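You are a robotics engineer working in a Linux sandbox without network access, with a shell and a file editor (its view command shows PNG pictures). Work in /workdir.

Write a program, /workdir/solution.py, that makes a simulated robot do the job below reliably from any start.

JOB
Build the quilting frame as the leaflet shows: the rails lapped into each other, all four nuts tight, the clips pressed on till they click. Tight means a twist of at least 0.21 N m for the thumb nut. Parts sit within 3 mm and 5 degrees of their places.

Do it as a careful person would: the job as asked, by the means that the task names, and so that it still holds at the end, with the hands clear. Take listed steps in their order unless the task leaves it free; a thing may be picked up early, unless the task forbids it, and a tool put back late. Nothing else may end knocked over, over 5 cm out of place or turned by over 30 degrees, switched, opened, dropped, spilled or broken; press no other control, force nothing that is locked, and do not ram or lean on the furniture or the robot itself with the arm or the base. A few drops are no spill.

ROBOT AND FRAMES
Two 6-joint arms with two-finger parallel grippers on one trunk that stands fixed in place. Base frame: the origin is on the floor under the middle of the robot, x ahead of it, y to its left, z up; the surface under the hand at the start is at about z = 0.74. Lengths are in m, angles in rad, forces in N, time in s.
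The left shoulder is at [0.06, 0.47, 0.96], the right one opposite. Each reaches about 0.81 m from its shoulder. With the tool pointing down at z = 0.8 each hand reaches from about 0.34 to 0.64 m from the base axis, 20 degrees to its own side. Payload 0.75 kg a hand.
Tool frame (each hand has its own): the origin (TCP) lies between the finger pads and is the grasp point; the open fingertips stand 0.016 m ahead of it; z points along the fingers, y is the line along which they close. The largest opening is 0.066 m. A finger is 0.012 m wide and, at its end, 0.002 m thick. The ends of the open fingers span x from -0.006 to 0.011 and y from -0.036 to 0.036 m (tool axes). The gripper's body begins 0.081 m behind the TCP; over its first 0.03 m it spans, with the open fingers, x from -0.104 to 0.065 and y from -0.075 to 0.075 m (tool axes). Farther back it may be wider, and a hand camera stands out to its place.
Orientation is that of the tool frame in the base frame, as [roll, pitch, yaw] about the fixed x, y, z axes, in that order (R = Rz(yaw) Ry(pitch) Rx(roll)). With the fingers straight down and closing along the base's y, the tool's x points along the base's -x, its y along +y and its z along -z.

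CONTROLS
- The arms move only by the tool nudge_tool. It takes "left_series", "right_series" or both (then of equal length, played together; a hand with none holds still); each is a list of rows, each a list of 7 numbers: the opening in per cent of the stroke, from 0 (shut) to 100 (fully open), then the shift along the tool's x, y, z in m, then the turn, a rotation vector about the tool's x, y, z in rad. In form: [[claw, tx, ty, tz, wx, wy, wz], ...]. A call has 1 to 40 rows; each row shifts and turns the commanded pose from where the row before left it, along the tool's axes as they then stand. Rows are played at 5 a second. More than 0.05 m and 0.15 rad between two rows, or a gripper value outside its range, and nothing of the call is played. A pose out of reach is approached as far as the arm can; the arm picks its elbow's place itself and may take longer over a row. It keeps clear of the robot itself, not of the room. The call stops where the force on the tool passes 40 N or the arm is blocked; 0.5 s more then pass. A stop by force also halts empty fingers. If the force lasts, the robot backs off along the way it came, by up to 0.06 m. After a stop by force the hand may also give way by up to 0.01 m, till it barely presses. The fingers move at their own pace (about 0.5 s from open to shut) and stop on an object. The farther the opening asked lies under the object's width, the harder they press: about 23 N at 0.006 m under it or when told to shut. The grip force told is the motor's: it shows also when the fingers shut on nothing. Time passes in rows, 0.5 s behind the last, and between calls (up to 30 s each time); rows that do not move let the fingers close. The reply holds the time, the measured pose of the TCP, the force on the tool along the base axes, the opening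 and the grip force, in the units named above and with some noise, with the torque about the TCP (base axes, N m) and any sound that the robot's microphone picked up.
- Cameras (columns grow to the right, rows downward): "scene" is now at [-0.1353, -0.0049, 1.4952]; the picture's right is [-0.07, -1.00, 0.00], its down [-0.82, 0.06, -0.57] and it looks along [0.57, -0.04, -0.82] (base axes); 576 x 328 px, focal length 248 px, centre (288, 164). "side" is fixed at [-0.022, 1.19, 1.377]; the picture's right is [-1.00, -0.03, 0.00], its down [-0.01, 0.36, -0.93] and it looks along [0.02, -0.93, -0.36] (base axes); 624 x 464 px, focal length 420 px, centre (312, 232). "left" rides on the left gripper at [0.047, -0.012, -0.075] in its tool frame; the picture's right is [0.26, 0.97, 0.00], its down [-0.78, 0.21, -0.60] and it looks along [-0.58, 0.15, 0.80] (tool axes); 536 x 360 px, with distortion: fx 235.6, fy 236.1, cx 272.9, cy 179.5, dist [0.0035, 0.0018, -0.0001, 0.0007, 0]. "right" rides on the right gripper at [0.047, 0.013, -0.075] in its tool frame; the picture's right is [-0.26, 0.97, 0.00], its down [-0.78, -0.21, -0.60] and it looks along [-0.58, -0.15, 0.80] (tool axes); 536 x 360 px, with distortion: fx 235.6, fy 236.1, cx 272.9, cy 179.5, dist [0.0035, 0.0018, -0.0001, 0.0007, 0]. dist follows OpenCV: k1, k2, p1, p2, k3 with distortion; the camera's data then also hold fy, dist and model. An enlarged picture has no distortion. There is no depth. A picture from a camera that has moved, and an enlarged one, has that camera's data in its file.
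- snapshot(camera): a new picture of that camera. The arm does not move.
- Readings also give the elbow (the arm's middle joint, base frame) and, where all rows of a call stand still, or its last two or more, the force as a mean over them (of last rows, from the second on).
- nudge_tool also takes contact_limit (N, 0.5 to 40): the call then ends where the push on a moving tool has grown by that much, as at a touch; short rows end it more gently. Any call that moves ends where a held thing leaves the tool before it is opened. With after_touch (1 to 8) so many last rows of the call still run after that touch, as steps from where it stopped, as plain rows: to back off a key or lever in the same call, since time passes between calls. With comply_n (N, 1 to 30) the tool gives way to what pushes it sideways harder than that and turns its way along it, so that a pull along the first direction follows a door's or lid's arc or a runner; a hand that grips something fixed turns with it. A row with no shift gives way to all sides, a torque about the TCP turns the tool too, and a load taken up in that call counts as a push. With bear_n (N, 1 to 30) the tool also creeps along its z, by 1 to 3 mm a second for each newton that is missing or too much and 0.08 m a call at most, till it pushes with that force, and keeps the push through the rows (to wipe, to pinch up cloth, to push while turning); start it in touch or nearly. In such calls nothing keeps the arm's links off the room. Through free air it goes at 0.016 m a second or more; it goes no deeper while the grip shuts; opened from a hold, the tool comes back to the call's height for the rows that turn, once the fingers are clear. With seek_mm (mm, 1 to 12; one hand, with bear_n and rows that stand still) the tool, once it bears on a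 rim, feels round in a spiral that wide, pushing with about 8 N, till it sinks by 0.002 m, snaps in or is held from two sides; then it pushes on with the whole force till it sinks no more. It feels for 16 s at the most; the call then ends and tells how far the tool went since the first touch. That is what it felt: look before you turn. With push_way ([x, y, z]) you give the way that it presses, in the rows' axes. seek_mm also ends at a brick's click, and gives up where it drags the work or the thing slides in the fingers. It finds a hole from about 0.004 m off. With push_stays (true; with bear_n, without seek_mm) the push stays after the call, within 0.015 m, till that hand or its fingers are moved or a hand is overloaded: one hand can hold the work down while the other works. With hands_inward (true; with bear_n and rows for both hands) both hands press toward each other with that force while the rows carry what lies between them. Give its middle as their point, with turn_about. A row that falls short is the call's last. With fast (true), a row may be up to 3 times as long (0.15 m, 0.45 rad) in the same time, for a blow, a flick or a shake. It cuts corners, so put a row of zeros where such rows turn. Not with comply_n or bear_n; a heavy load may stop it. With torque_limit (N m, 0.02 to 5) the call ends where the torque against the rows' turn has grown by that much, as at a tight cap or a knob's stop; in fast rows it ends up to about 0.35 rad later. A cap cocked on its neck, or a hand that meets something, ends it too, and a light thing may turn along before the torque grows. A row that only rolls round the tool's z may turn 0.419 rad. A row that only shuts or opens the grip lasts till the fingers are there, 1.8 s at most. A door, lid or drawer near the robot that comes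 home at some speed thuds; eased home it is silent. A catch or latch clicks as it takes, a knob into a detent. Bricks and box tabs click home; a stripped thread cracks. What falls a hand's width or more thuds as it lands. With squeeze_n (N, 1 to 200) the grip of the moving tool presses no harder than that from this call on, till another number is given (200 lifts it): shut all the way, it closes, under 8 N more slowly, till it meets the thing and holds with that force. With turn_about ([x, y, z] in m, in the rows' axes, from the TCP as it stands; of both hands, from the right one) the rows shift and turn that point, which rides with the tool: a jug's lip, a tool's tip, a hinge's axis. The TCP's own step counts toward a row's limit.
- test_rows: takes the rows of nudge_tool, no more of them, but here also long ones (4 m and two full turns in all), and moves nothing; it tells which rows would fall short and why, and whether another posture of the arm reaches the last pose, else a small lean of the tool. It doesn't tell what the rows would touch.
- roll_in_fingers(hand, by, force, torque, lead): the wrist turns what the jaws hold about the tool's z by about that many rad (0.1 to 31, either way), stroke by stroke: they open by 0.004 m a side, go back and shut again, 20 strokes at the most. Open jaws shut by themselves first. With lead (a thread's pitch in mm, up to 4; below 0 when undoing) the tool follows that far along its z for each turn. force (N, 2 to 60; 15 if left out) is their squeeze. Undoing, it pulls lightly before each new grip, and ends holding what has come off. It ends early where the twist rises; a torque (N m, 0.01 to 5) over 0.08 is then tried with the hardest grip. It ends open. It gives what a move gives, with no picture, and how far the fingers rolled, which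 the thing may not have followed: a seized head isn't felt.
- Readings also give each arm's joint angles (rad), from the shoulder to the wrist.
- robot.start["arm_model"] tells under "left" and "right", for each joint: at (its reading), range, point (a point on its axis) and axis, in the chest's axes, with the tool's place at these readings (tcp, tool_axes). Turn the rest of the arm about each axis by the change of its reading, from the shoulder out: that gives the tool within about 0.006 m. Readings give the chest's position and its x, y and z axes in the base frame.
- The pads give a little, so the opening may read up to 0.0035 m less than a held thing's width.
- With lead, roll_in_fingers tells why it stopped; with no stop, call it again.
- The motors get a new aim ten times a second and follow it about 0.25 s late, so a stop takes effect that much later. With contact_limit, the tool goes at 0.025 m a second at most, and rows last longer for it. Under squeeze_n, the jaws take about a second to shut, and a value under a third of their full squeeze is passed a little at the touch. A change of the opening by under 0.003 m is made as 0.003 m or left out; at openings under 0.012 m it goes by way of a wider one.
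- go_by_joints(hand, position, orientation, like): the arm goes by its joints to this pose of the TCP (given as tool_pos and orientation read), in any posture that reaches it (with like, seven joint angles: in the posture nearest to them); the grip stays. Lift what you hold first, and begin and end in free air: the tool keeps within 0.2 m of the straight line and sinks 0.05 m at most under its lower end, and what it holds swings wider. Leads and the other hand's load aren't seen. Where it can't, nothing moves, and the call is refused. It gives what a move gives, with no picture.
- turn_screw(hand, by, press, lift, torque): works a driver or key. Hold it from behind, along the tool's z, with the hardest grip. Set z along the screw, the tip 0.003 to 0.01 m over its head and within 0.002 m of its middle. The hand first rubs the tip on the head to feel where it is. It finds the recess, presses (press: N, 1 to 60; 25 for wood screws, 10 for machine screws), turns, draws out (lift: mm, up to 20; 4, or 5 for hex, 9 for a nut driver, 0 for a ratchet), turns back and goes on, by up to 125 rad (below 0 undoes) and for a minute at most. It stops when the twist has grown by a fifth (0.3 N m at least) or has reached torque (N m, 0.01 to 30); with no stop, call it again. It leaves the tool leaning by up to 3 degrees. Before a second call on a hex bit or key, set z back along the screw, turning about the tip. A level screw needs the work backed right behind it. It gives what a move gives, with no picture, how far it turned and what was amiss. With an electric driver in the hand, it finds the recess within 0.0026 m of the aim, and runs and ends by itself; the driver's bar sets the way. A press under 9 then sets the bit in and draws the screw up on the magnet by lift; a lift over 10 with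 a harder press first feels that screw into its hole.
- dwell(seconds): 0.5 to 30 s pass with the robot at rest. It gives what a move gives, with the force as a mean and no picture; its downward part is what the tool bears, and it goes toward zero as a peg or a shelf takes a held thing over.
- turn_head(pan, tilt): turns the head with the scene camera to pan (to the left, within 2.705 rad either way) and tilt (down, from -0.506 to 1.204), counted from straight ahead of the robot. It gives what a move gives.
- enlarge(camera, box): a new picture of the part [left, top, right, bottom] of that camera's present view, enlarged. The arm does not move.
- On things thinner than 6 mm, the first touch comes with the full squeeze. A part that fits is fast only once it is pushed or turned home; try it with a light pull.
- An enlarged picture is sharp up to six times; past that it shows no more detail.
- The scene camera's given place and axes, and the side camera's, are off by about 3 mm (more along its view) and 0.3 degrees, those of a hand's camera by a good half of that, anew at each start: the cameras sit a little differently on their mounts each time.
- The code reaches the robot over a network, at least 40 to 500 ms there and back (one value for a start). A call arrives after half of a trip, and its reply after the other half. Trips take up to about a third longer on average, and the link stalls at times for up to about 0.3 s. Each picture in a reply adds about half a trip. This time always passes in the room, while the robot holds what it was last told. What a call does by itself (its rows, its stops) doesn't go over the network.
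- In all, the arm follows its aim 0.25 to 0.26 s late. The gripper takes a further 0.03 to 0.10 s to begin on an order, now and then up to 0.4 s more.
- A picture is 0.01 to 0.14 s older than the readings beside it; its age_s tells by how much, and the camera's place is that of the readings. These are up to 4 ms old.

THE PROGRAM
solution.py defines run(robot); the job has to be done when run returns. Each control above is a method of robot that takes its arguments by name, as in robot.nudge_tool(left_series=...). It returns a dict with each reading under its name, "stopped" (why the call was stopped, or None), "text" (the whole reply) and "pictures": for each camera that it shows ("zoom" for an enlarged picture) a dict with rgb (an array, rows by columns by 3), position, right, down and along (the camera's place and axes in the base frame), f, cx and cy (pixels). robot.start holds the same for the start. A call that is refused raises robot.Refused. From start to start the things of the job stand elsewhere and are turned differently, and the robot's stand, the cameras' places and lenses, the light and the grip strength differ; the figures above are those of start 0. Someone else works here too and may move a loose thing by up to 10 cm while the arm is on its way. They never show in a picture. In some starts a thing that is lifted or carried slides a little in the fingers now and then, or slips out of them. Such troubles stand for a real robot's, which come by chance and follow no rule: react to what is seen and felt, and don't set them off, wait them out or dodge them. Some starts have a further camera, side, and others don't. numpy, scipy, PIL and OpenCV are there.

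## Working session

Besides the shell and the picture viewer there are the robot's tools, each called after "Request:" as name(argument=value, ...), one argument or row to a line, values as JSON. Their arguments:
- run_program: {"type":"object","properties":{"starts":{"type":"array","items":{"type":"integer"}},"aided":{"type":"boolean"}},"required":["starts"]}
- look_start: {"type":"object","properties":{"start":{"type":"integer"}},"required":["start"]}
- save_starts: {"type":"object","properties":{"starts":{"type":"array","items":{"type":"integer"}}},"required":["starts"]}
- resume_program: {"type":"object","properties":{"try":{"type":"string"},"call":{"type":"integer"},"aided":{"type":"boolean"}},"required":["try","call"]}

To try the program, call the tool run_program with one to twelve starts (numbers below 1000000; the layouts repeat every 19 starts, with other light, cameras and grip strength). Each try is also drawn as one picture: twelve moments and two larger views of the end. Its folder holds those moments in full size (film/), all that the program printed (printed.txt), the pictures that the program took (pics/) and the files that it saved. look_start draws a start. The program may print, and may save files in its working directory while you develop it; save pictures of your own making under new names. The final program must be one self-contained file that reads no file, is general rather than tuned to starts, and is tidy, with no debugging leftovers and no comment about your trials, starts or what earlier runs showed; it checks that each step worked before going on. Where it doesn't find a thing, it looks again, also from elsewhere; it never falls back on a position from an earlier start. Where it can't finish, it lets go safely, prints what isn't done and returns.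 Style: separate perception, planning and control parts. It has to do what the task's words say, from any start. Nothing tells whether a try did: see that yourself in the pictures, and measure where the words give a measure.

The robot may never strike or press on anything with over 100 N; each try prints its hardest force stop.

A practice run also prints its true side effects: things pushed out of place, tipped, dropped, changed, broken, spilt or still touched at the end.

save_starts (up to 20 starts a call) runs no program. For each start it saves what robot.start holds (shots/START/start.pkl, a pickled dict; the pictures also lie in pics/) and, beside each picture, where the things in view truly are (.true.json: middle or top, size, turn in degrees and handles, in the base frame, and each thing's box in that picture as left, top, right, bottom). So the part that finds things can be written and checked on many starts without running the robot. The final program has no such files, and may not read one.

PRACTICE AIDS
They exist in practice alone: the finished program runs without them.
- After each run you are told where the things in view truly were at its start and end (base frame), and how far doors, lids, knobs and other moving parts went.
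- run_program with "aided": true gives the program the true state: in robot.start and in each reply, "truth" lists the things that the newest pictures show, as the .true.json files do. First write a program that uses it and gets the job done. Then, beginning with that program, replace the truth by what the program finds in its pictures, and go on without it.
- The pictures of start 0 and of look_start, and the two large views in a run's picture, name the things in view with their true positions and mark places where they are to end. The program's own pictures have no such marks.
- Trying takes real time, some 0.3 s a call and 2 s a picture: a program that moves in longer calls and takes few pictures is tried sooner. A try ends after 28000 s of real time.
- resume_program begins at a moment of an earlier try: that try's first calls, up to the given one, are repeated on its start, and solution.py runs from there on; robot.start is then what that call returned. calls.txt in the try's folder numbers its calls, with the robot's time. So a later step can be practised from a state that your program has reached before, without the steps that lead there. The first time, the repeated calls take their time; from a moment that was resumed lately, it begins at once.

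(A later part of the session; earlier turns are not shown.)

View /workdir/tmp/ends033.png

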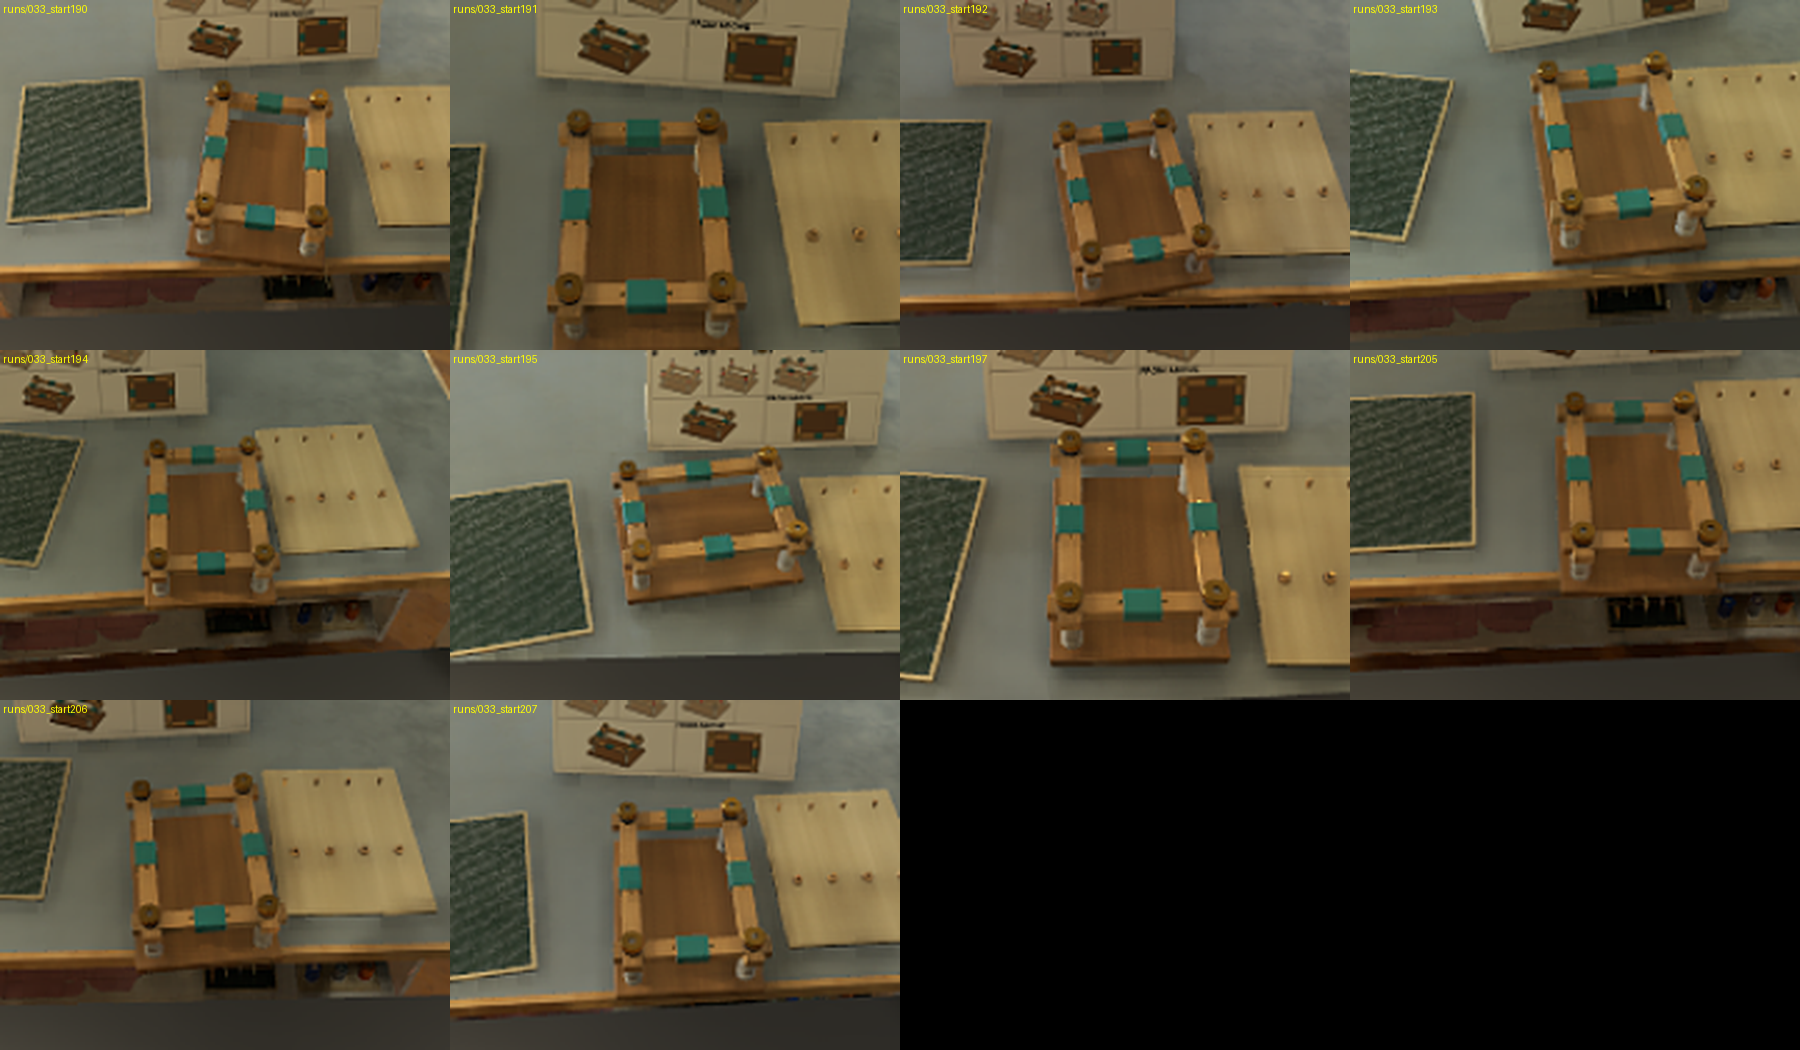

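```bash
cd /workdir; cat src/50_plan.py
```

```text
# ======================================================================================
# Planning
# ======================================================================================

class Seat:
    """A part's place on the base.

    Its gates are the heights above it at which the part has to fit over something.
    Put on loosely, the part stays `rise` above it; it is pressed on with up to `push` newtons.
    """

    def __init__(self, kind, at, gates, yaw=0, rise=0, push=0):
        self.kind, self.place = kind, pose(np.multiply(at, MM), rotation(Z * yaw * DEG))
        self.gates, self.entry, self.rise = np.multiply(gates, MM), gates[0] * MM, rise * MM
        self.push, self.body, self.clicked, self.twist, self.done = push, None, False, 0, False

    def perches(self):
        """The poses in which its part may have come to rest, also with one end higher than the other."""
        rises = list(dict.fromkeys([self.rise, 0, self.rise / 2, *self.gates[::-1]]))
        if self.kind.round:
            return [shifted(self.place, Z * rise) for rise in rises]
        length = size(self.kind.marks[0] - self.kind.marks[1])
        return [shifted(self.place @ pose(axes=rotation(Y * (a - b) / length)), Z * (a + b) / 2)
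                for a, b in itertools.product(rises, repeat=2)]


def leaflet():
    """The seats, step by step."""
    return [[Seat(LEG, (x, y, 20), (94, 76)) for x, y in CORNERS],
            [Seat(LONG_RAIL, (0, y, 80), (34, 16)) for y in (-75, 75)],
            [Seat(SHORT_RAIL, (x, 0, 80), (26, 16, 8), 90) for x in (-110, 110)],
            [Seat(WASHER, (x, y, 96), (18,)) for x, y in CORNERS],
            [Seat(NUT, (x, y, 101), (13,), rise=7.5) for x, y in CORNERS],
            [Seat(CLIP, (x, y, 82), (14,), yaw, rise=3, push=30)
             for x, y, yaw in ((0, 75, 0), (0, -75, 0), (110, 0, 90), (-110, 0, 90))]]


def grip_pose(point, depth, tilt, facing=0):
    """The tool's pose with a point so deep inside its pads' lowest edge, leaning with the camera underneath."""
    axes = rotation(Z * facing) @ rotation(Y * (np.pi - tilt))
    on_pads = [2.5 * MM + max(0, 5 * MM - depth) * np.clip(tilt / (25 * DEG), -1, 1), 0, 0.016 - depth]
    return pose(point - axes @ on_pads, axes)


def span(kind, hold=pose()):
    """The width of a thing between the fingers; the base is held by a stud."""
    return 0.008 if kind is BASE else kind.extent[np.argmax(np.abs(hold[..., :3, 1]), axis=-1)]


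class Grips:
    """Ways to hold a thing: the tool's poses in its axes, for each of its symmetries, and their costs.

    A spot is a point and its depth in the pads, in mm, a cost, and the thing's axis along which the fingers close.
    At places where the thing isn't yet, the symmetries are gone through in strides.
    """

    def __init__(self, symmetries, spots, tilts=(-25, -12, 0, 10, 20, 28, 35, 41, 46, 51, 56), stride=1):
        self.poses = symmetries[:, None] @ np.array([
            pose(np.multiply(point, MM), rotation(swing(Y, axis))) @ grip_pose(0 * X, depth * MM, tilt * DEG)
            for point, depth, _, axis in spots for tilt in tilts])
        self.costs, self.stride = np.repeat([spot[2] for spot in spots], len(tilts)), stride


GRIPS = {LEG: Grips(LEG.symmetries, [((0, 0, 53), 7, 0, Y)]),
         LONG_RAIL: Grips(LONG_RAIL.symmetries, [((x, 0, 9.5), 6.5, (x / 50) ** 2, Y) for x in range(-50, 51, 25)]),
         SHORT_RAIL: Grips(SHORT_RAIL.symmetries, [((x, 0, 9.5), 6.5, (x / 36) ** 2, Y) for x in range(-36, 37, 18)]),
         WASHER: Grips(WASHER.symmetries, [((0, 0, 2.5), 4, 0, Y), ((0, 0, 3), 2, 0.5, Y)]),
         NUT: Grips(NUT.symmetries, [((0, 0, 10.5), 4.5, 0, Y)]),
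         CLIP: Grips(CLIP.symmetries, [((0, 0, 11), 6, 0, Y)]),
         BASE: Grips(NUT.symmetries, [((0, 0, 55), 14, 0, Y)])}
RAIL_SPOTS = [((0, 0, 8), 5, 0, Y), ((0, 0, 8), 3, 0, Z), ((0, 0, 8), 3, 0, -Z)]
ALL_ROUND = {kind: Grips(kind.symmetries, spots, range(0, 360, 15), 18 if kind.round else 1) for kind, spots in {
    LEG: [((0, 0, 52), 6, 0, Y), ((0, 0, 30), 7, 3, Z)],
    LONG_RAIL: RAIL_SPOTS,
    SHORT_RAIL: RAIL_SPOTS,
    WASHER: [((0, 0, 2.5), 3, 0, Y)],
    NUT: [((0, 0, 9), 5, 0, Y)],
    CLIP: [((0, 0, 8.5), 5, 0, Y), ((0, -11, 13), 5, 0.5, X), ((0, 11, 13), 5, 0.5, X)]}.items()}
FINGER_ROOM = 0.014


def leaning(tools):
    return 0.4 * np.arccos(np.clip(-tools[..., 2, 2], -1, 1)) ** 2


def hand_blocks(opening):
    """Boxes that fill the hand but for its fingertips."""
    finger = [((-6, 11), (1, 8), (-10, 4)), ((-14, 17), (3, 17), (-35, -10)), ((-24, 26), (6, 32), (-70, -35))]
    return Hand.HOUSING + [Block(xs, side * np.add(ys, opening / 2 / MM), zs, DARK)
                           for xs, ys, zs in finger for side in (-1, 1)]


def hand_cloud(opening):
    """Points on the hand, and the room that each should have."""
    tip, neck, root = np.array([[(-2, 0, 16), (7.5, 0, 16), (7.5, 3.5, 16), (-2, 3.5, 16)],
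                                [(-25, 6, -46), (27, 6, -46), (24, 30, -46), (-20, 30, -46)],
                                [(-24, 8, -65), (27, 8, -65), (24, 44, -65), (-8, 44, -65)]]) * MM
    sections = [tip + share * (neck - tip) for share in (0, 0.1, 0.25, 0.42, 0.6, 0.8, 1)] + [root]
    points = on_fingers(np.vstack(sections), opening)
    for block in Hand.HOUSING:
        counts = 2 + ((block.high - block.low) / (0.022, 0.022, 1)).astype(int)
        lines = map(np.linspace, block.low, block.high, counts)
        points.append(np.stack(np.meshgrid(*lines), -1).reshape(-1, 3))
    points = np.vstack(points)
    return points, np.interp(-points[:, 2], [-0.016, 0.07], [0.004, 0.014])


def room(points, things, within=0.02):
    """How far each point is from the nearest of some things, as far as that lies within a bound."""
    free, (x, y, z) = np.full(points.shape[:-1], within), np.moveaxis(points, -1, 0).copy()
    for thing in things:
        T = thing.pose()
        solids = thing.kind.solids if thing.kind not in KIT else [thing.kind.hull]
        low, high = np.add(thing.kind.bounds(T), [[-within], [within]])
        near = (x > low[0]) & (x < high[0]) & (y > low[1]) & (y < high[1]) & (z < high[2])
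        if near.any():
            local = apply(inverse(T), points[near])
            free[near] = np.min([free[near], *(solid.distance(local) for solid in solids)], axis=0)
    return free


def apply_all(poses, points):
    return points @ np.swapaxes(poses[..., :3, :3], -1, -2) + poses[..., None, :3, 3]


class Planner:
    """Chooses hands, grips, places and paths. The lower a cost, the better; an infinite one can't be done."""

    CLEAR_HEIGHT = 0.88
    APPROACH = 0.085

    def __init__(self, scene, hands):
        self.scene, self.hands, self.failures = scene, hands, []

    def strain(self, hand, tools):
        """The cost of postures in which the arm moves inexactly."""
        kinematics = hand.kinematics
        q = kinematics.solve(tools)
        elbow, wrist = q[..., 2] - kinematics.lean, q[..., 4]
        cost = ((1 - elbow).clip(0) / 0.38) ** 3 + ((0.6 - wrist).clip(0) / 0.3) ** 2 + 0.03 * q[..., 5] ** 2
        return np.where((kinematics.slack(q) > 0.05) & (elbow > 0.4), cost, np.inf), q

    def crowding(self, tools, opening, body):
        """The cost of coming near the table or other things than the body that is handled."""
        cloud, wanted = hand_cloud(opening)
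        points = apply_all(tools, cloud)
        raised = points + Z * np.interp(wanted, [0.004, 0.008], [0.003, 0])[:, None]    # fingertips may skim a top
        others, loose = [thing for thing in self.scene.things() if thing is not body], self.scene.loose()
        firm = np.minimum(room(raised, [thing for thing in others if thing not in loose]), raised[..., 2] - TABLE)
        free = np.minimum(room(raised, [thing for thing in others if thing in loose]), firm)
        lack, jam = (1 - free / wanted).max(axis=-1).clip(0), (wanted / 4 - firm).max(axis=-1).clip(0) / MM
        shafts = np.vstack(np.linspace(STUDS, STUDS - Z * 0.08, 8))
        studs = apply_all(np.linalg.inv(tools) @ self.scene.base.pose(), shafts)
        impaled = np.min([block.distance(studs).min(axis=-1) for block in hand_blocks(opening)], axis=0) < 0.005
        return np.where(((wanted - free).max(axis=-1) > 0.011) | (jam > 3) | impaled, np.inf, 5 * lack ** 2 + 3 * jam)

    def handling(self, hand, tools, body, widths, rise, thorough=True):
        """The cost of taking or leaving a body, so wide, with the tool at these poses, with the ways in and out."""
        cost, q = self.strain(hand, tools)
        able = np.isfinite(cost) & (tools[..., 2, 2] < -0.2)
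        if not thorough or not able.any():
            return np.where(able, cost + leaning(tools), np.inf)
        tools, q, worst, widths = tools[able], q[able], cost[able], np.broadcast_to(widths, able.shape)[able]
        behind = [tools @ pose(-Z * self.APPROACH * share) for share in (0, 0.2, 0.4, 0.7, 1)]
        for other, weight in ((pose(Z * rise) @ tools, 1), (behind[2], 0.5), (behind[4], 0.3)):
            strain, posture = self.strain(hand, other)
            worst = np.maximum(worst, np.where(np.abs(posture - q).max(axis=-1) < 1, weight * strain, np.inf))
        for width in np.unique(widths):
            chosen, opening = widths == width, width + FINGER_ROOM
            upward = [self.crowding(pose(Z * lift) @ tools[chosen], opening, body).clip(0, 8) for lift in (0.025, 0.05)]
            worst[chosen] += np.max([self.crowding(T[chosen], opening, body) for T in behind] + upward, axis=0)
        for T in self.failures:
            same_place = np.linalg.norm(tools[:, :3, 3] - T[:3, 3], axis=1) < 0.025
            worst += same_place * np.exp(2 * (np.sum(tools[:, :3, :3] * T[:3, :3], axis=(1, 2)) - 3))
        cost[able], cost[~able] = worst + leaning(tools), np.inf
        return cost

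    def holds(self, body, grips, places, rise, stride=1, thorough=True):
        """For each place, hand and grip the least cost of handling the body there, and the symmetry that gives it."""
        tools, widths = places[..., None, None, :, :] @ grips.poses[::stride], span(body.kind, grips.poses[0])
        costs = np.stack([self.handling(hand, tools, body, widths, rise, thorough) for hand in self.hands], -3)
        return costs.min(axis=-2) + grips.costs / 2, costs.argmin(axis=-2)

    def rough_holds(self, body, grips, places):
        """For each of many places the costs of all holds, regardless of what is in the way."""
        costs = [self.holds(body, grips, places[k:k + 30], 0, grips.stride, thorough=False)[0]
                 for k in range(0, len(places), 30)]
        return np.vstack(costs).reshape(len(places), -1)

    def best_hold(self, body):
        """The hand and the tool's pose, in a body's axes, with which it is best reached where it is."""
        costs, symmetries = self.holds(body, GRIPS[body.kind], body.pose(), 0.05)
        hand, grip = best = np.unravel_index(np.argmin(costs), costs.shape)
        if costs[best] == np.inf:
            raise Trouble(f"the {body.kind.name} is out of reach")
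        return self.hands[hand], GRIPS[body.kind].poses[symmetries[best], grip]

    def way_out(self, hand, body):
        """Where a hand goes first with a body: straight up, or back the way it came where a rail hangs over it."""
        points = np.vstack([apply(hand.pose(), hand_cloud(hand.width)[0]), apply(body.pose(), body.kind.cloud())])
        if room(np.linspace(points + Z * 0.01, points + Z * 0.08, 8), self.scene.rails()).min() > 0:
            return shifted(hand.pose(), Z * 0.035)
        return shifted(hand.pose() @ pose(-Z * self.APPROACH), Z * 0.004)

    def nearest_hand(self, point):
        return min(self.hands, key=lambda hand: size(hand.kinematics.shoulder - point))

    def stations(self, body, aside):
        """Free places, up to so far to either side, on which a body stands firmly, and their costs."""
        kind, base, rails = body.kind, self.scene.base.pose(), self.scene.rails() * (body.kind is SHORT_RAIL)
        steps = np.arange(-20, 21)
        grid = np.meshgrid(steps * STUDS[0, 0] / 4, steps * STUDS[0, 1] / 3, 0)
        spots = apply(base, np.stack(grid, -1).reshape(-1, 3))
        spots = spots[self.scene.on_table(spots, 0.04) & (spots[:, 0] < 0.62) & (np.abs(spots[:, 1]) < aside)]
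        yaws = heading(base[:3, 0]) + np.arange(0, 1 if kind.round else 180, 15) * DEG
        places = np.array([pose(spot, rotation(Z * yaw)) for spot in spots for yaw in yaws])
        foot = np.unique(kind.cloud(0.003 + kind.extent[0] / 40) * [1, 1, 0], axis=0)
        sole = np.min([solid.distance(foot + Z * MM) for solid in kind.solids], axis=0) < 0.1 * MM
        quarters = np.all(foot[:, None, :2] * np.sign(CORNERS) > 0.12 * kind.extent[:2], axis=2)
        points = apply_all(places, foot)
        places[:, 2, 3] = self.scene.levels(points, rails, 0.008).max(axis=1)
        borne = sole & (self.scene.levels(points, rails, -0.003) > places[:, 2, 3:] - 2 * MM)
        things = [thing for thing in self.scene.things() if thing is not body]
        free = np.minimum(room(apply_all(places, foot + Z * 0.02), things),
                          room(apply_all(places, foot + Z * 0.068), self.scene.rails())).min(axis=1)
        good = (borne @ quarters).all(axis=1) & (free > 0.008) & self.scene.on_table(points, -0.03).all(axis=1)
        if not good.any():
            raise Trouble(f"there is no room to put the {kind.name} down")
        return places[good], (2.5 + 30 * (0.02 - free) + 1 - borne.sum(axis=1) / sole.sum())[good]

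    def turning_stations(self, body):
        """Stations at which a body lies in any rest, or leans so little that it tips upright, and their costs."""
        kind, random = body.kind, np.random.default_rng(len(self.failures))
        leans = {NUT: [25 * Y], CLIP: [35 * X, 38 * Y], LONG_RAIL: [42 * X], SHORT_RAIL: [42 * X]}.get(kind, [])
        attitudes = [(R, 0) for R in kind.rests]
        attitudes += [(rotation(side * lean * DEG), 1) for lean in leans for side in (-1, 1)]
        places, fees = self.stations(body, 0.6)
        fees += 1.5 * ~self.scene.on_table(places[:, :3, 3], 0.08)
        fees += 20 * (0.08 - room(places[:, :3, 3] + Z * 0.09, [self.scene.base, *self.scene.mounted(*KIT)], 0.08))
        fees += self.rough_holds(body, GRIPS[kind], places).min(axis=1)
        chosen = random.choice(np.argsort(fees)[:1 + len(fees) // 2], 200)
        spins = random.uniform(0, 2 * np.pi, 200) if kind.round else random.integers(2, size=200) * np.pi
        return (np.array([kind.resting(T[:3, 3], heading(T[:3, 0]) + spin, R)
                          for T, spin in zip(places[chosen], spins) for R, _ in attitudes]),
                np.array([fee + extra for fee in fees[chosen] for _, extra in attitudes]))

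    def route(self, body, seat, direct=False):
        """The cheapest way of a loose body to a seat, if need be by stations, where hand and grip may change.

        Gives its cost and its first stage: the hand, the tool's pose in the body's axes, and the station if any.
        """
        kind, goal, rise = body.kind, shifted(self.scene.base.pose() @ seat.place, Z * 0.004)[None], seat.entry + 0.015
        stage = self.first_stage(body, GRIPS[kind], goal, np.zeros(1), np.ones(1, bool), rise)
        if direct or stage[0] < 3.5:
            return stage
        if kind.upright(body.pose()):
            places, fees = self.stations(body, 0.33)
            fees = np.append(0, fees)
            stage = self.first_stage(body, GRIPS[kind], np.vstack([goal, places]), fees, fees == 0, rise)
            if stage[0] < 12:
                return stage
        places, fees = self.turning_stations(body)
        return min(stage, self.first_stage(body, ALL_ROUND[kind], places, fees, kind.upright(places), 0.04), key=first)

    def candidates(self, seat):
        """The loose parts that suit a seat: first any that lie in the way on the base, then the easiest."""
        def rank(body):
            return room(body.middle()[None], [self.scene.base], 0.04)[0] > 0.035, self.route(body, seat, True)[0]

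        return sorted(self.scene.loose(seat.kind), key=rank)

    def ease(self, seat):
        return -min([self.route(body, seat, True)[0] for body in self.scene.loose(seat.kind)], default=0)

    def first_stage(self, body, grips, places, fees, goals, rise):
        """Finds the cheapest chain of up to three places that ends at a goal; each is checked only when chosen."""
        start, symmetries = self.holds(body, grips, body.pose(), 0.04)
        costs, checked = self.rough_holds(body, grips, places), np.zeros(len(places), bool)
        while True:
            onward = [np.where(goals, fees, np.inf)]
            for _ in range(2):
                by_hold = (costs + onward[-1][:, None]).min(axis=0)
                onward.append(fees + np.where(goals, 0, (costs + by_hold).min(axis=1)))
            chain = []
            while len(chain) < 3 and not goals[chain].any():
                taking = costs[chain[-1]] if chain else start.ravel()
                chain.append(np.argmin((taking + costs).min(axis=1) + onward[2 - len(chain)]))
            totals = start + costs[chain[0]].reshape(start.shape) + onward[2][chain[0]]
            if checked[chain].all() or totals.min() == np.inf:
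                hand, grip = best = np.unravel_index(np.argmin(totals), totals.shape)
                station = places[chain[0]] if fees[chain[0]] else None
                return totals[best], self.hands[hand], grips.poses[symmetries[best], grip], station
            for k in chain:
                costs[k] = self.holds(body, grips, places[k], rise if goals[k] else 0.04, grips.stride)[0].ravel()
            checked[chain] = True

    def placing(self, hand, body, places, rise, fees=0):
        """The best of some places for a held body, turned as suits the arm."""
        poses, hold = np.reshape(places, (-1, 1, 4, 4)) @ body.kind.symmetries, inverse(body.local())
        costs = np.reshape(fees, (-1, 1)) + np.vstack([
            self.handling(hand, pose(Z * 0.004) @ poses[k:k + 30] @ hold, body, span(body.kind, hold), rise)
            for k in range(0, len(poses), 30)])
        if not np.isfinite(costs).any():
            raise Trouble(f"the {body.kind.name} can't be put down as it is held")
        return poses[np.unravel_index(np.argmin(costs), costs.shape)]

    def stroke(self, nut):
        """The hand and the tool's poses, in a nut's axes, for the best clockwise stroke."""
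        grips, best = GRIPS[NUT], (-np.inf, None, None)
        spins = np.array([pose(axes=rotation(-Z * angle * DEG)) for angle in np.arange(0, 360, 7.5)])
        for hand, grip in itertools.product(self.hands, grips.poses[0]):
            tools = nut.pose() @ spins @ grip
            costs, q = self.handling(hand, tools, nut, span(NUT), 0.01) + leaning(tools), hand.kinematics.solve(tools)
            costs[np.abs(q - np.roll(q, 1, 0)).max(axis=1) > 0.5] = np.inf
            for begin, count in itertools.product(np.flatnonzero(np.isfinite(costs)), (5, 7, 9, 13, 17, 25)):
                arc = (begin + np.arange(count)) % len(spins)
                best = max(best, (1.5 * np.log(count) - costs[arc].max(), hand, spins[arc] @ grip), key=first)
        if best[1] is None:
            raise Trouble("no hand can turn the nut")
        return best[1:]

    def remoteness(self, places):
        """The cost of building with the base at these poses: small parts come from the right, rails from the left."""
        def stretch(hand, points, lean=0.0):
            reach = np.linalg.norm((points - hand.kinematics.shoulder)[..., :2], axis=-1)
            return ((reach - lean - 0.49).clip(0) / 0.055) ** 3

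        studs = apply_all(places, STUDS)
        middles, ways = (studs + np.roll(studs, 1, -2)) / 2, unit(studs - np.roll(studs, 1, -2))
        (left_clip, left_rail), (right_clip, right_rail) = [
            [np.minimum(stretch(hand, middles + lean * ways), stretch(hand, middles - lean * ways))
             for lean in (0.11, 0.15)]
            for hand in self.hands]
        return np.sum(2 * stretch(self.hands[1], studs, 0.14) + np.minimum(right_clip, left_clip + 4)
                      + np.minimum(left_rail, right_rail + 2), axis=-1)

    def work_place(self, first_heading):
        """A place in better reach to which the base can be slid, turned but little from how it first stood; or None."""
        T = self.scene.base.pose()
        grid = np.meshgrid(np.arange(-0.2, 0.04, 0.008), np.arange(-0.1, 0.1, 0.008), np.arange(-24, 25, 3) * DEG)
        steps = np.vstack([np.zeros(3), np.stack(grid, -1).reshape(-1, 3)])

        def slid(share, chosen):
            places = np.tile(T, (len(chosen), 1, 1))
            places[:, :3, :3] = Rotation.from_rotvec(share * steps[chosen] * Z).as_matrix() @ T[:3, :3]
            places[:, :2, 3] += share * steps[chosen, :2]
            return places

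        ends = slid(1, np.arange(len(steps)))
        overhang = (max(self.scene.table[0, 0] + 0.015, 0.255) - apply_all(ends, STUDS)[..., 0]).clip(0)
        turn = wrap(heading(T[:3, 0]) + steps[:, 2] - first_heading)
        costs = self.remoteness(ends) + np.sum((overhang / 0.018) ** 3, axis=1)
        costs += 8 * np.linalg.norm(steps * [1, 1, 0.2], axis=1)
        for clip in self.scene.loose(CLIP):     # the fingers' rack needs room beside it
            rack = apply(clip.pose(), np.linspace(-0.075 * Y, 0.075 * Y, 7))
            gaps = np.linalg.norm((apply_all(ends, STUDS)[:, :, None] - rack)[..., :2], axis=-1).min(axis=(1, 2))
            costs += ((0.055 - gaps).clip(0) / 0.01) ** 2
        better = np.flatnonzero((costs < costs[0] - 3) & (np.abs(turn) < 23 * DEG))
        things = self.scene.trays + self.scene.loose() + [self.scene.easel, self.scene.platform]
        rim = np.unique(BASE.cloud(0.02) * [1, 1, 0], axis=0)
        rim = rim[(np.abs(rim[:, :2]) > BASE.extent[:2] / 2 - MM).any(axis=1)] + Z * 0.004
        present = room(apply(T, rim), things).min()
        for share in np.linspace(1, 0.1, 10):
            free = room(apply_all(slid(share, better), rim), things).min(axis=1)
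            better = better[free > min(0.01, present - 2 * MM + 0.02 * share)]
        return ends[better[np.argmin(costs[better])]] if len(better) else None

    def stud_holds(self, goal):
        """For each hand the tool's pose, in the base's axes, at one of the two nearest studs."""
        base, grips = self.scene.base, GRIPS[BASE]
        near = sorted(STUDS * [1, 1, 0], key=lambda stud: apply(base.pose(), stud)[0])[:2]
        near.sort(key=lambda stud: -apply(base.pose(), stud)[1])
        chosen = []
        for hand, stud, other in zip(self.hands, near, near[::-1]):
            holds = pose(stud) @ grips.poses
            costs = sum(self.handling(hand, tools, base, span(BASE), 0.07) + self.crowding(tools, 0.05, None)
                        + leaning(tools) for tools in (base.pose() @ holds, goal @ holds))
            inward = (apply_all(holds, hand_cloud(0.05)[0]) - stud) @ unit(other - stud)
            costs[inward.max(axis=-1) > size(other - stud) / 2 - 0.008] = np.inf
            if not np.isfinite(costs).any():
                raise Trouble("the base's studs can't be gripped")
            chosen.append(holds[np.unravel_index(np.argmin(costs), costs.shape)])
        return chosen

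    def lookout(self, hand):
        """The pose in which an idle hand waits, with its camera on the work."""
        side = np.sign(hand.kinematics.shoulder[1])
        return grip_pose(np.array([0.43, 0.55 * side, 1.0]), 0, 55 * DEG, -83 * DEG * side)

    def vantages(self, hand, target, distance=0.31):
        """Poses of the tool from which its camera sees a point, each from another side."""
        outward, found = heading(target - hand.kinematics.shoulder), []
        for facing, tilt in np.array([(0, -10), (40, 10), (-40, 0), (0, 20), (70, -20), (-70, -20)]) * DEG:
            T = grip_pose(target, 0, tilt, outward + facing)
            T = shifted(T, target - apply(T @ hand.mount, Z * distance))
            if self.strain(hand, T)[0] < 1:
                found.append(T)
        return found

    def path(self, hand, start, goal, load=None):
        """Postures from start to goal, with the shoulder raised as far as hand and load need to clear everything."""
        cloud = hand_cloud(0.066)[0]
        cloud = cloud if load is None else np.vstack([cloud, apply(load.local(), load.kind.cloud(0.03))])
        shares = np.linspace(0, 1, 25)
        postures, lifts = start + shares[:, None] * (goal - start), np.zeros(len(shares))
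        for k, q in enumerate(postures):
            while lifts[k] < 0.7:
                points = apply(hand.kinematics.forward(q - lifts[k] * np.eye(6)[1]), cloud)
                easel = room(points, [self.scene.easel] if self.scene.easel else [], 0.03).min()
                if points[:, 2].min() > self.CLEAR_HEIGHT and easel > 0.02:
                    break
                lifts[k] += 0.02
        postures[:, 1] -= ndimage.uniform_filter1d(ndimage.maximum_filter1d(lifts, 5), 5)
        postures = np.vstack([start, postures, goal])
        steps = np.linalg.norm(np.diff(postures, axis=0) * [1, 1.2, 0.7, 0.45, 0.45, 0.45], axis=1)
        lengths = np.append(0, np.cumsum(steps))
        eased = (1 - np.cos(np.linspace(0, np.pi, 4 + int(lengths[-1] / 0.05))[1:])) / 2
        return np.transpose([np.interp(eased * lengths[-1], lengths, joint) for joint in postures.T])
```

```bash
cd /workdir; cat src/60_arm.py; cat tmp/drift.py; cat tmp/plan.py
```

```text
# ======================================================================================
# Control
# ======================================================================================

class Arm:
    """Moves one hand, making up for the sag and the friction of its joints."""

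    STROKE = 0.066

    def __init__(self, robot, hand):
        self.robot, self.hand, self.name, self.kinematics = robot, hand, hand.name, hand.kinematics
        self.aim, self.lead, self.trim = hand.q, np.zeros(6), np.zeros(6)
        self.command, self.opening, self.reply = self.kinematics.forward(hand.q), self.STROKE, robot.start
        self.clicked = False

    def read(self, reply):
        self.reply = reply
        self.hand.read(reply)
        self.clicked |= bool(re.search("heard:.*(snap|click)", reply["text"]))

    def empty(self):
        return self.hand.width < 0.004

    def felt(self, reading):
        return np.array(self.reply[f"{self.name}_{reading}"])

    def lag(self, q):
        """By how much the command has to lead a posture, given which way each joint moved last."""
        weight = 0.03 * size((self.kinematics.forward(q)[:3, 3] - self.kinematics.shoulder)[:2])
        friction = np.array([0.0025, min(weight, 0.017), 0.006, 0.002, 0.002, 0.002])
        return np.array([0, 0.002 - weight, -0.013, 0, 0, 0]) + self.lead * friction + self.trim

    def affirm(self):
        """Gives the robot the commanded pose outright, as the errors of rows add up."""
        with contextlib.suppress(self.robot.Refused):
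            self.hand.read(self.robot.go_by_joints(
                hand=self.name, position=self.command[:3, 3].tolist(), like=self.felt("joint angles").tolist(),
                orientation=Rotation.from_matrix(self.command[:3, :3]).as_euler("xyz").tolist()))

    def restart(self):
        """Commands the pose that the hand has, so that it presses on nothing."""
        self.aim, self.trim = self.hand.q, np.zeros(6)
        self.command = self.kinematics.forward(self.aim + self.lag(self.aim))
        self.affirm()

    def rows(self, poses):
        """The rows that command these poses."""
        rows = []
        for T in poses:
            step, start = difference(T, self.command), self.command
            count = 1 + int(max(size(step[:3]) / 0.048, size(step[3:]) / 0.145))
            for k in range(count):
                between = moved(start, step * (k + 1) / count)
                row = difference(inverse(self.command) @ between, pose())
                rows.append([100 * self.opening / self.STROKE, *row.tolist()])
                self.command = between
        return rows

    def leading(self, postures):
        """The poses to command for the arm to pass through these postures."""
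        poses = []
        for q in postures:
            lead, self.lead = self.lead, np.clip(self.lead + (q - self.aim) / 0.001, -1, 1)
            if not poses and np.abs(self.lead - lead)[1:3].max() > 1:
                poses.append(self.kinematics.forward(self.aim + self.lag(self.aim)))
            poses.append(self.kinematics.forward(q + self.lag(q)))
            self.aim = q
        return poses

    def straight(self, T, step):
        """The postures on the straight way to a true pose."""
        start = self.kinematics.forward(self.aim)
        way = difference(self.kinematics.forward(self.hand.posture(T)), start)
        count = 1 + int(max(size(way[:3]) / step, size(way[3:]) / 0.12))
        return [self.kinematics.solve(moved(start, way * (k + 1) / count)) for k in range(count)]

    def follow(self, postures, **options):
        if self.kinematics.slack(np.array(postures)).min() < min(-0.09, self.kinematics.slack(self.aim) - 0.05):
            raise Trouble("the way leads past a joint's end")
        return play({self: self.rows(self.leading(postures))}, **options)

    def line(self, T, step=0.006):
        return self.follow(self.straight(T, step))

    def expect(self, arrived):
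        if not arrived:
            raise Trouble("the arm was stopped: " + self.reply["stopped"])

    def settle(self, T, points, tolerance, tries=8):
        """Brings points of the tool to where they lie with the tool at T; gives the greatest miss."""
        for k in range(tries + 1):
            miss = np.linalg.norm((apply(T, points) - apply(self.hand.pose(), points)) * [1, 1, 0.5], axis=-1).max()
            if k == tries or miss < tolerance * (1 + 0.1 * k):
                return miss
            self.aim, self.trim = self.hand.q, self.trim + 0.5 * (self.aim - self.hand.q)
            if np.abs(self.trim).max() > 0.03:
                self.restart()
            self.expect(self.line(T))

    def seek(self):
        """Feels round for the way down."""
        down = (-self.hand.pose()[2, :3]).tolist()
        if play({self: self.rows([self.command] * 2)}, bear_n=6, seek_mm=6, push_way=down):
            self.restart()

    def press(self, T, force):
        """Presses straight down ever harder, keeping the tool over a pose, up to a force or a click; then lets up."""
        idle = self.felt("force")
        for _ in range(30):
            step = 0.6 * difference(T, self.hand.pose())
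            if self.clicked or self.felt("force")[2] > force or step[2] > 0.003:
                break
            step[:3] = *(step[:3] + 0.25 * MM * (self.felt("force") - idle))[:2], -0.0025
            if not play({self: self.rows([moved(self.command, step)])}):
                break
        self.restart()

    def twist(self, point):
        """The torque on the tool about the upright through a point."""
        return (self.felt("torque") + np.cross(self.hand.pose()[:3, 3] - point, self.felt("force")))[2]

    def grip(self, opening):
        self.opening = opening
        play({self: self.rows([self.command] * 2)})
        return self.hand.width


def play(series, **options):
    """Plays the rows of one arm or both; tells whether all were played."""
    length = max(map(len, series.values()))
    series = {arm: [[rows[0][0], 0, 0, 0, 0, 0, 0]] * (length - len(rows)) + rows for arm, rows in series.items()}
    for k in range(0, length, 40):
        reply = first(list(series)).robot.nudge_tool(
            **{arm.name + "_series": rows[k:k + 40] for arm, rows in series.items()}, **options)
        for arm in series:
            arm.read(reply)
        if reply["stopped"]:
            for arm in series:
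                arm.restart()
            return False
    return True
import sys; sys.path.insert(0,'/workdir/tools')
from off import *
for d in sorted(glob.glob(f'/workdir/runs/{sys.argv[1]}_*')):
    run=d.split('/')[-1]; L=[l.split() for l in open(d+'/trace.txt') if '== fill' in l or 'END' in l]; out=''; last=None
    for l in L:
        k=l[4][:2] if l[2]=='==' else 'END'
        if k!=last and k in('le','wa','th','cl','END'):
            B=cp(run,int(l[0])); T=B.base.pose(); out+=' %s %.0f,%.0f,%.0f (%.0f)'%(k,T[0,3]*1e3,T[1,3]*1e3,heading(T[:3,0])/DEG,(apply(T,STUDS)[:,0].min()-B.scene.table[0,0])*1e3)
        last=k
    print(run[9:],'edge %.0f'%(B.scene.table[0,0]*1e3),out)
import sys,os; sys.path[:0]=['tmp']
from s import *
def scene(n):
    if not glob.glob(f'runs/01[69]_start{n}/log.pkl'):
        d=sorted(glob.glob(f'runs/*_start{n}'))[-1]; k=next(l.split()[0] for l in open(d+'/trace.txt') if '== fill' in l)
        B=loads(open(f'{d}/cp/{k}.pkl','rb').read()); return B.scene,list(B.arms)
    f=glob.glob(f'runs/01[69]_start{n}/log.pkl')[0]; c=f'tmp/scene{n}.pkl'
    if not os.path.exists(c):
        S=load(f)[0]; st=pickle.load(open(f,'rb'))['start']; open(c,'wb').write(dumps((S,[Hand(S.belief,h,st) for h in('left','right')])))
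    return loads(open(c,'rb').read())
def lay(S,b,T): b.put(next(S.lyings(b.kind,T,apply(T,b.kind.middle)+Z))[0],doubt(1,1))
tilt=lambda T:int(round(np.arctan2(-T[2,0],-T[2,2])/DEG))
if __name__=='__main__':
 for n in sys.argv[1:]:
    S,H=scene(n); P=Planner(S,H); t0=time.time(); out=f'{n}: {P.remoteness(S.base.pose()):.1f}'
    y0=heading(S.base.pose()[:3,0])
    for k in range(3):
        T=P.work_place(y0)
        if T is None: break
        d=difference(T,S.base.pose()); out+=f' drag {[tilt(h) for h in P.stud_holds(T)]} {d[:2]} turn {d[5]/DEG:.0f} -> {P.remoteness(T):.1f}'; S.base.put(T,doubt(1,1))
    print(out,'maxR %.2f'%np.linalg.norm((apply(S.base.pose(),STUDS)-H[1].kinematics.shoulder)[:,:2],axis=1).max()); out=''
    for step in leaflet():
        out+=' | '+step[0].kind.name[:2]
        for seat in sorted(step,key=lambda s:-min(P.route(b,s,True)[0] for b in S.loose(s.kind))):
            b=min(S.loose(seat.kind),key=lambda b:P.route(b,seat,True)[0]); out+=' '
            for k in range(4):
                c,h,hold,st=P.route(b,seat); out+=(f'{c:.1f}' if k==0 else '')+f'{h.name[0].upper()}{tilt(hold)}'
                if c>5 and os.environ.get('V'):
                    print(b.kind.name,b.middle(),'seat',apply(S.base.pose(),seat.place[:3,3]),'yaw',heading((S.base.pose()@seat.place)[:3,0])/DEG)
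                    for T,r in((b.pose(),.04),(shifted(S.base.pose()@seat.place,Z*.004),seat.entry+.015)):
                        for th in(0,1): print(th,P.holds(b,T,r,th)[0].reshape(2,-1,11).min(1).round(1).ravel())
                if st is None: break
                out+='(%.2f,%.2f,%d)'%(*st[:2,3],(st[2,3]-.7399)*1e3); b.put(st,doubt(1,1))
            b.put(S.base.pose()@seat.place,doubt(1,1),S.base)
            if seat.kind is NUT: h,arc=P.stroke(b); out+=f'~{h.name[0]}{tilt(arc[0])}x{len(arc)}'
    print('  ',out,'%.0fs'%(time.time()-t0),flush=True)
```

```bash
cd /workdir; python3 tmp/drift.py 032; cat src/42_world.py
```

```text
101 edge 224  le 327,22,-95 (19) wa 321,22,-95 (13) th 321,22,-95 (13) cl 320,16,-96 (10) END 319,16,-96 (9)
103 edge 248  le 337,7,-86 (6) wa 338,10,-86 (8) th 338,10,-86 (8) cl 334,19,-84 (1) END 334,18,-84 (1)
104 edge 246  le 365,-59,3 (6) wa 367,-56,4 (6) th 367,-56,4 (6) cl 367,-60,5 (6) END 368,-60,5 (6)
105 edge 348  le 421,-26,89 (-3) wa 424,-24,90 (1) th 425,-25,90 (1) cl 416,-25,91 (-9) END 417,-24,90 (-7)
106 edge 248  le 342,-38,-84 (9) wa 342,-37,-84 (8) th 342,-37,-84 (8) cl 338,-38,-85 (7) END 339,-37,-85 (7)
107 edge 300  le 385,-33,-84 (-1) wa 387,-32,-83 (-2) th 386,-32,-83 (-2) cl 381,-25,-83 (-7) END 380,-25,-83 (-7)
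108 edge 292  le 393,-77,-80 (7) wa 395,-74,-79 (8) th 395,-74,-79 (8) cl 402,-70,-78 (13) END 402,-70,-78 (14)
109 edge 346  le 431,-107,91 (8) wa 433,-106,92 (8) th 433,-106,92 (8) cl 418,-111,93 (-8) END 417,-112,93 (-8)
110 edge 340  le 457,-138,-7 (-1) wa 454,-140,-8 (-5) th 454,-140,-7 (-5) cl 435,-159,-4 (-21) END 433,-160,-4 (-22)
111 edge 300  le 400,-14,3 (-14) wa 401,-11,4 (-14) th 401,-11,4 (-14) cl 405,-16,6 (-12) END 405,-15,6 (-12)
113 edge 224  le 324,-35,93 (20) wa 326,-33,93 (22) th 326,-33,93 (22) cl 327,-35,93 (22) END 324,-35,93 (20)
99 edge 346  le 449,-58,0 (-7) wa 450,-57,-0 (-6) th 449,-57,-0 (-7) cl 449,-53,3 (-11) END 449,-52,4 (-11)


class Scene:
    """All that is known of the table and the things on it."""

    def __init__(self):
        self.belief = Belief()
        self.base = Body(self.belief, BASE)
        self.parts = [Body(self.belief, kind) for kind, count in KIT.items() for _ in range(count)]
        self.platform = Fixture(PLATFORM, pose((0.08, 0, TABLE)))
        self.table, self.trays, self.easel, self.phantoms = None, [], None, []

    def known(self):
        return [body for body in [self.base, *self.parts]
                if body.known and (self.base.known or body.parent is not self.base)]

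    def loose(self, kind=None):
        return [body for body in self.parts if body.known and body.parent is None and kind in (None, body.kind)]

    def mounted(self, *kinds):
        return [body for body in self.parts if body.known and body.parent is self.base and body.kind in kinds]

    def rails(self):
        return self.mounted(LONG_RAIL, SHORT_RAIL)

    def things(self):
        return [*self.known(), *self.trays, self.platform, self.easel]

    def on_table(self, points, margin):
        return np.all((points[..., :2] > self.table[0] + margin) & (points[..., :2] < self.table[1] - margin), axis=-1)

    def levels(self, points, more=(), margin=0.0):
        """The height of the table, a tray, the base plate or a further thing under each point or near it."""
        levels = np.full(points.shape[:-1], TABLE)
        for thing in [*self.trays, *[self.base] * self.base.known, *more]:
            top, T = thing.kind.solids[0], thing.pose()
            inside = np.all(np.abs(apply(inverse(T), points)[..., :2]) < top.high[:2] + margin, axis=-1)
            levels[inside] = T[2, 3] + top.high[2]
        return levels

    def lyings(self, kind, T, eye):
        """Where a loose thing may lie that shows from an eye as it would at T: the poses, each with its doubt."""
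        middle = apply(T, kind.middle)
        way, bottom = (eye - middle) / (eye - middle)[2], middle[2] - np.abs(T[2, :3]) @ kind.extent / 2
        points = apply(T, kind.cloud()) + way * (TABLE + 0.008 - bottom)
        levels = [TABLE] if kind is BASE else [self.levels(points, margin=margin) for margin in (-0.004, 0.004)]
        low, high = np.min(levels), np.max(levels)
        level, rise, tip = (high, 0.5, 0.3) if high == low else (0.3 * low + 0.7 * high, 4, 8)
        if kind is WASHER:      # it may sit on a peg's collar
            level, rise = level + 0.006, 3
        tips = tip * np.minimum(1, 0.04 / (np.abs(T[[1, 0], :3]) @ kind.extent))
        yield shifted(T, way * (level - bottom)), doubt([3, 3, rise], [*tips, 6 * min(1, 0.08 / kind.extent[0])])
        on_rail = shifted(T, way * (RAIL_TOP - bottom))
        if kind.small and room(apply(on_rail, [kind.middle]), self.rails(), 0.03)[0] < middle[2] - bottom + 0.002:
            yield on_rail, doubt(4, 5)

    def fit(self, view, bodies=None):
        """Fits some things, or all known ones but the loose ones far off, to a picture; gives the evidence."""
        view.locate()
        far = [body for body in self.loose() if view.depth(body.middle()) / view.focal[0] > 1.8 * MM]
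        bodies = bodies or [body for body in self.known() if body not in far]
        others = [body for body in self.known() if body not in bodies]
        return fit_view(self.belief, view, bodies, others, isinstance(view.owner, Hand)) if bodies else Evidence()

    def fit_all(self, views):
        evidence = Evidence()
        for view in views:
            evidence.add(self.fit(view))
        return evidence

    def find_among(self, body, parent, poses, sigmas, views):
        """Gives a body the one of some poses on a parent that the pictures bear out best; tells whether they do."""
        before, trials = self.belief.save(), []
        for T in poses:
            self.belief.restore(before)
            body.put(parent.pose() @ T, sigmas, parent)
            trials.append((self.fit_all(views).share(body), body.anchor, self.belief.save()))
            if trials[-1][0] > 0.8:
                break
        share, body.anchor, after = max(trials, key=first)
        self.belief.restore(after)
        return share > 0.55

    def track(self, view, watched):
        """Like fit, but a watched body that isn't where it should be is sought in ever wider surroundings."""
        before = self.belief.save()
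        evidence, after = self.fit(view), self.belief.save()
        for body, scale in itertools.product(watched, (1, 3)):
            if evidence.share(body, 1) < 0.7:
                self.belief.restore(before)
                body.loosen(scale * body.freedom())
                loosened, trial = self.belief.save(), self.fit(view)
                if trial.share(body) > max(0.55, evidence.share(body) + 0.15) and trial.amount(body) > 6 + 2 * scale:
                    evidence, before, after = trial, loosened, self.belief.save()
        self.belief.restore(after)
        for body in self.loose():
            body.doubtful |= evidence.sought[body] > 15 and evidence.share(body) < 0.2
        return evidence

    def find_furniture(self, overview):
        bare = ndimage.binary_opening(overview.shares["table"] > 0.5, np.ones((7, 7))) & ~overview.cover(self.platform)
        if not bare.any():
            raise Trouble("the table isn't seen")
        self.table = np.percentile(overview.ground[bare, :2], [0.3, 99.7], axis=0) + [[-0.008], [0.008]]
        overview.erase(~self.on_table(overview.ground, 0.01))
        furniture = [Fixture(EASEL, overview.find_easel())]
        for kind in (PARTS_TRAY, RAIL_TRAY):
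            overview.erase(overview.cover(furniture[-1]))
            places = overview.find(kind, kind.rests, 2)
            if not places:
                raise Trouble(f"the {kind.name} isn't seen")
            T = places[0][0][1]
            furniture.append(Fixture(kind, pose(T[:3, 3], rotation(Z * wrap(heading(T[:3, 0]), np.pi)))))
        self.easel, *self.trays = furniture

    def survey(self, views):
        """Checks the base and the loose things against pictures from one place, and looks in them for missing ones."""
        fresh = self.easel is None
        if fresh:
            self.find_furniture(Overview(views))
        self.base.loosen(self.base.freedom() / 3)
        evidence = self.fit_all(views)
        for body in self.loose():
            if evidence.share(body, 1) < 0.55:
                body.lose()
        self.base.known = evidence.share(self.base) > 0.65
        self.search(views, fallen=not fresh)

    def search(self, views, fallen=True):
        """Looks for the missing things in pictures from one place."""
        overview = Overview(views)
        overview.erase(~self.on_table(overview.ground, 0.005) | overview.cover(self.easel))
        for kind in [BASE, *KIT]:
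            missing = [body for body in [self.base, *self.parts] if body.kind is kind and not body.known]
            if missing:
                supports = [self.base, *self.rails()] if kind.small else [self.base]
                for body in self.known() * (kind is not BASE):
                    overview.erase(overview.cover(body), ["plate"] if body in supports else None)
                places = overview.find(kind, kind.rests if fallen else kind.rests[:1], 2 * len(missing) + 4)
                for needed, poses in itertools.product((0.8, 0.55), places):
                    if missing and self.confirm(missing[-1], poses, views, needed):
                        missing.pop().doubtful = fallen

    def reconsider(self, body, wholes, close_ups):
        """Finds from several sides in which rest a loose body lies, or how it leans; tells whether it shows at all."""
        kind, middle, starts, trials, random = body.kind, body.middle(), [], [], np.random.default_rng(0)
        for overview in (Overview([view]) for view in wholes):
            for other in self.loose(kind):
                overview.erase(overview.cover(other) & (other is not body))
            for _, T in overview.poses_at(kind, kind.rests, overview.cell(middle).round().astype(int)):
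                starts += self.lyings(kind, T, overview.eye)
        for start in starts:
            body.put(*start)
            trials.append((self.refine(body, close_ups) + 0.04, body.pose()))
        while len(trials) < 200 and max(map(first, trials)) < 1 - len(trials) / 1000:
            _, T = sorted(trials, key=first)[int(len(trials) * (1 - random.random() ** 3))]
            guess = moved(T @ pose(kind.middle), random.normal(0, kind.doubt(T, 2, 5))) @ pose(-kind.middle)
            body.put(guess, kind.doubt(T, 3, 4))
            trials.append((self.refine(body, random.permutation(close_ups)), body.pose()))
        share, T = max(trials, key=first)
        body.put(kind.levelled(T), kind.doubt(T, 1, 0.7))
        return share > 0.5

    def refine(self, body, views):
        """Fits one body to pictures whose places aren't quite known; gives the share found of its outline."""
        for _ in range(2):
            evidence = Evidence()
            for view in views:
                body.loosen(body.kind.doubt(body.pose(), 0.5, 0.3))
                evidence.add(self.fit(view, [body]))
            body.put(body.pose(), body.kind.doubt(body.pose(), 0.7, 0.7))
        return evidence.amount(body) / (evidence.sought[body] + 5)

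    def confirm(self, body, poses, views, needed):
        """Gives a missing body the one of these poses that the picture's edges bear out best, if any."""
        score, T = max(poses, key=first)
        middle = apply(T, body.kind.middle)
        view = max(views, key=lambda v: np.minimum(v.project(middle), v.shape - v.project(middle)).min())
        refuted = sum(kind is body.kind and size((point - middle)[:2]) < 0.015 for kind, point in self.phantoms)
        if score < 0.25 or refuted > 1 or any(other.covers(view.eye, middle) for other in self.loose()):
            return False
        before, former, trials = self.belief.save(), body.anchor, []
        for score, T in poses:
            T = max(T @ body.kind.symmetries, key=lambda S: S[:3, 0] @ former[:3, 0]) if body is self.base else T
            for lying in self.lyings(body.kind, T, view.eye):
                self.belief.restore(before)
                body.put(*lying)
                share = self.fit(view, [body, *(part for part in self.known() if part.parent is body)]).share(body)
                trials.append((share + 0.3 * score + 0.03 * (T[2, 2] > 0.9), share, body.anchor, self.belief.save()))
        _, share, anchor, after = max(trials, key=first)
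        body.known = share > needed
        body.anchor = anchor if body.known else former
        self.belief.restore(after if body.known else before)
        return body.known
```

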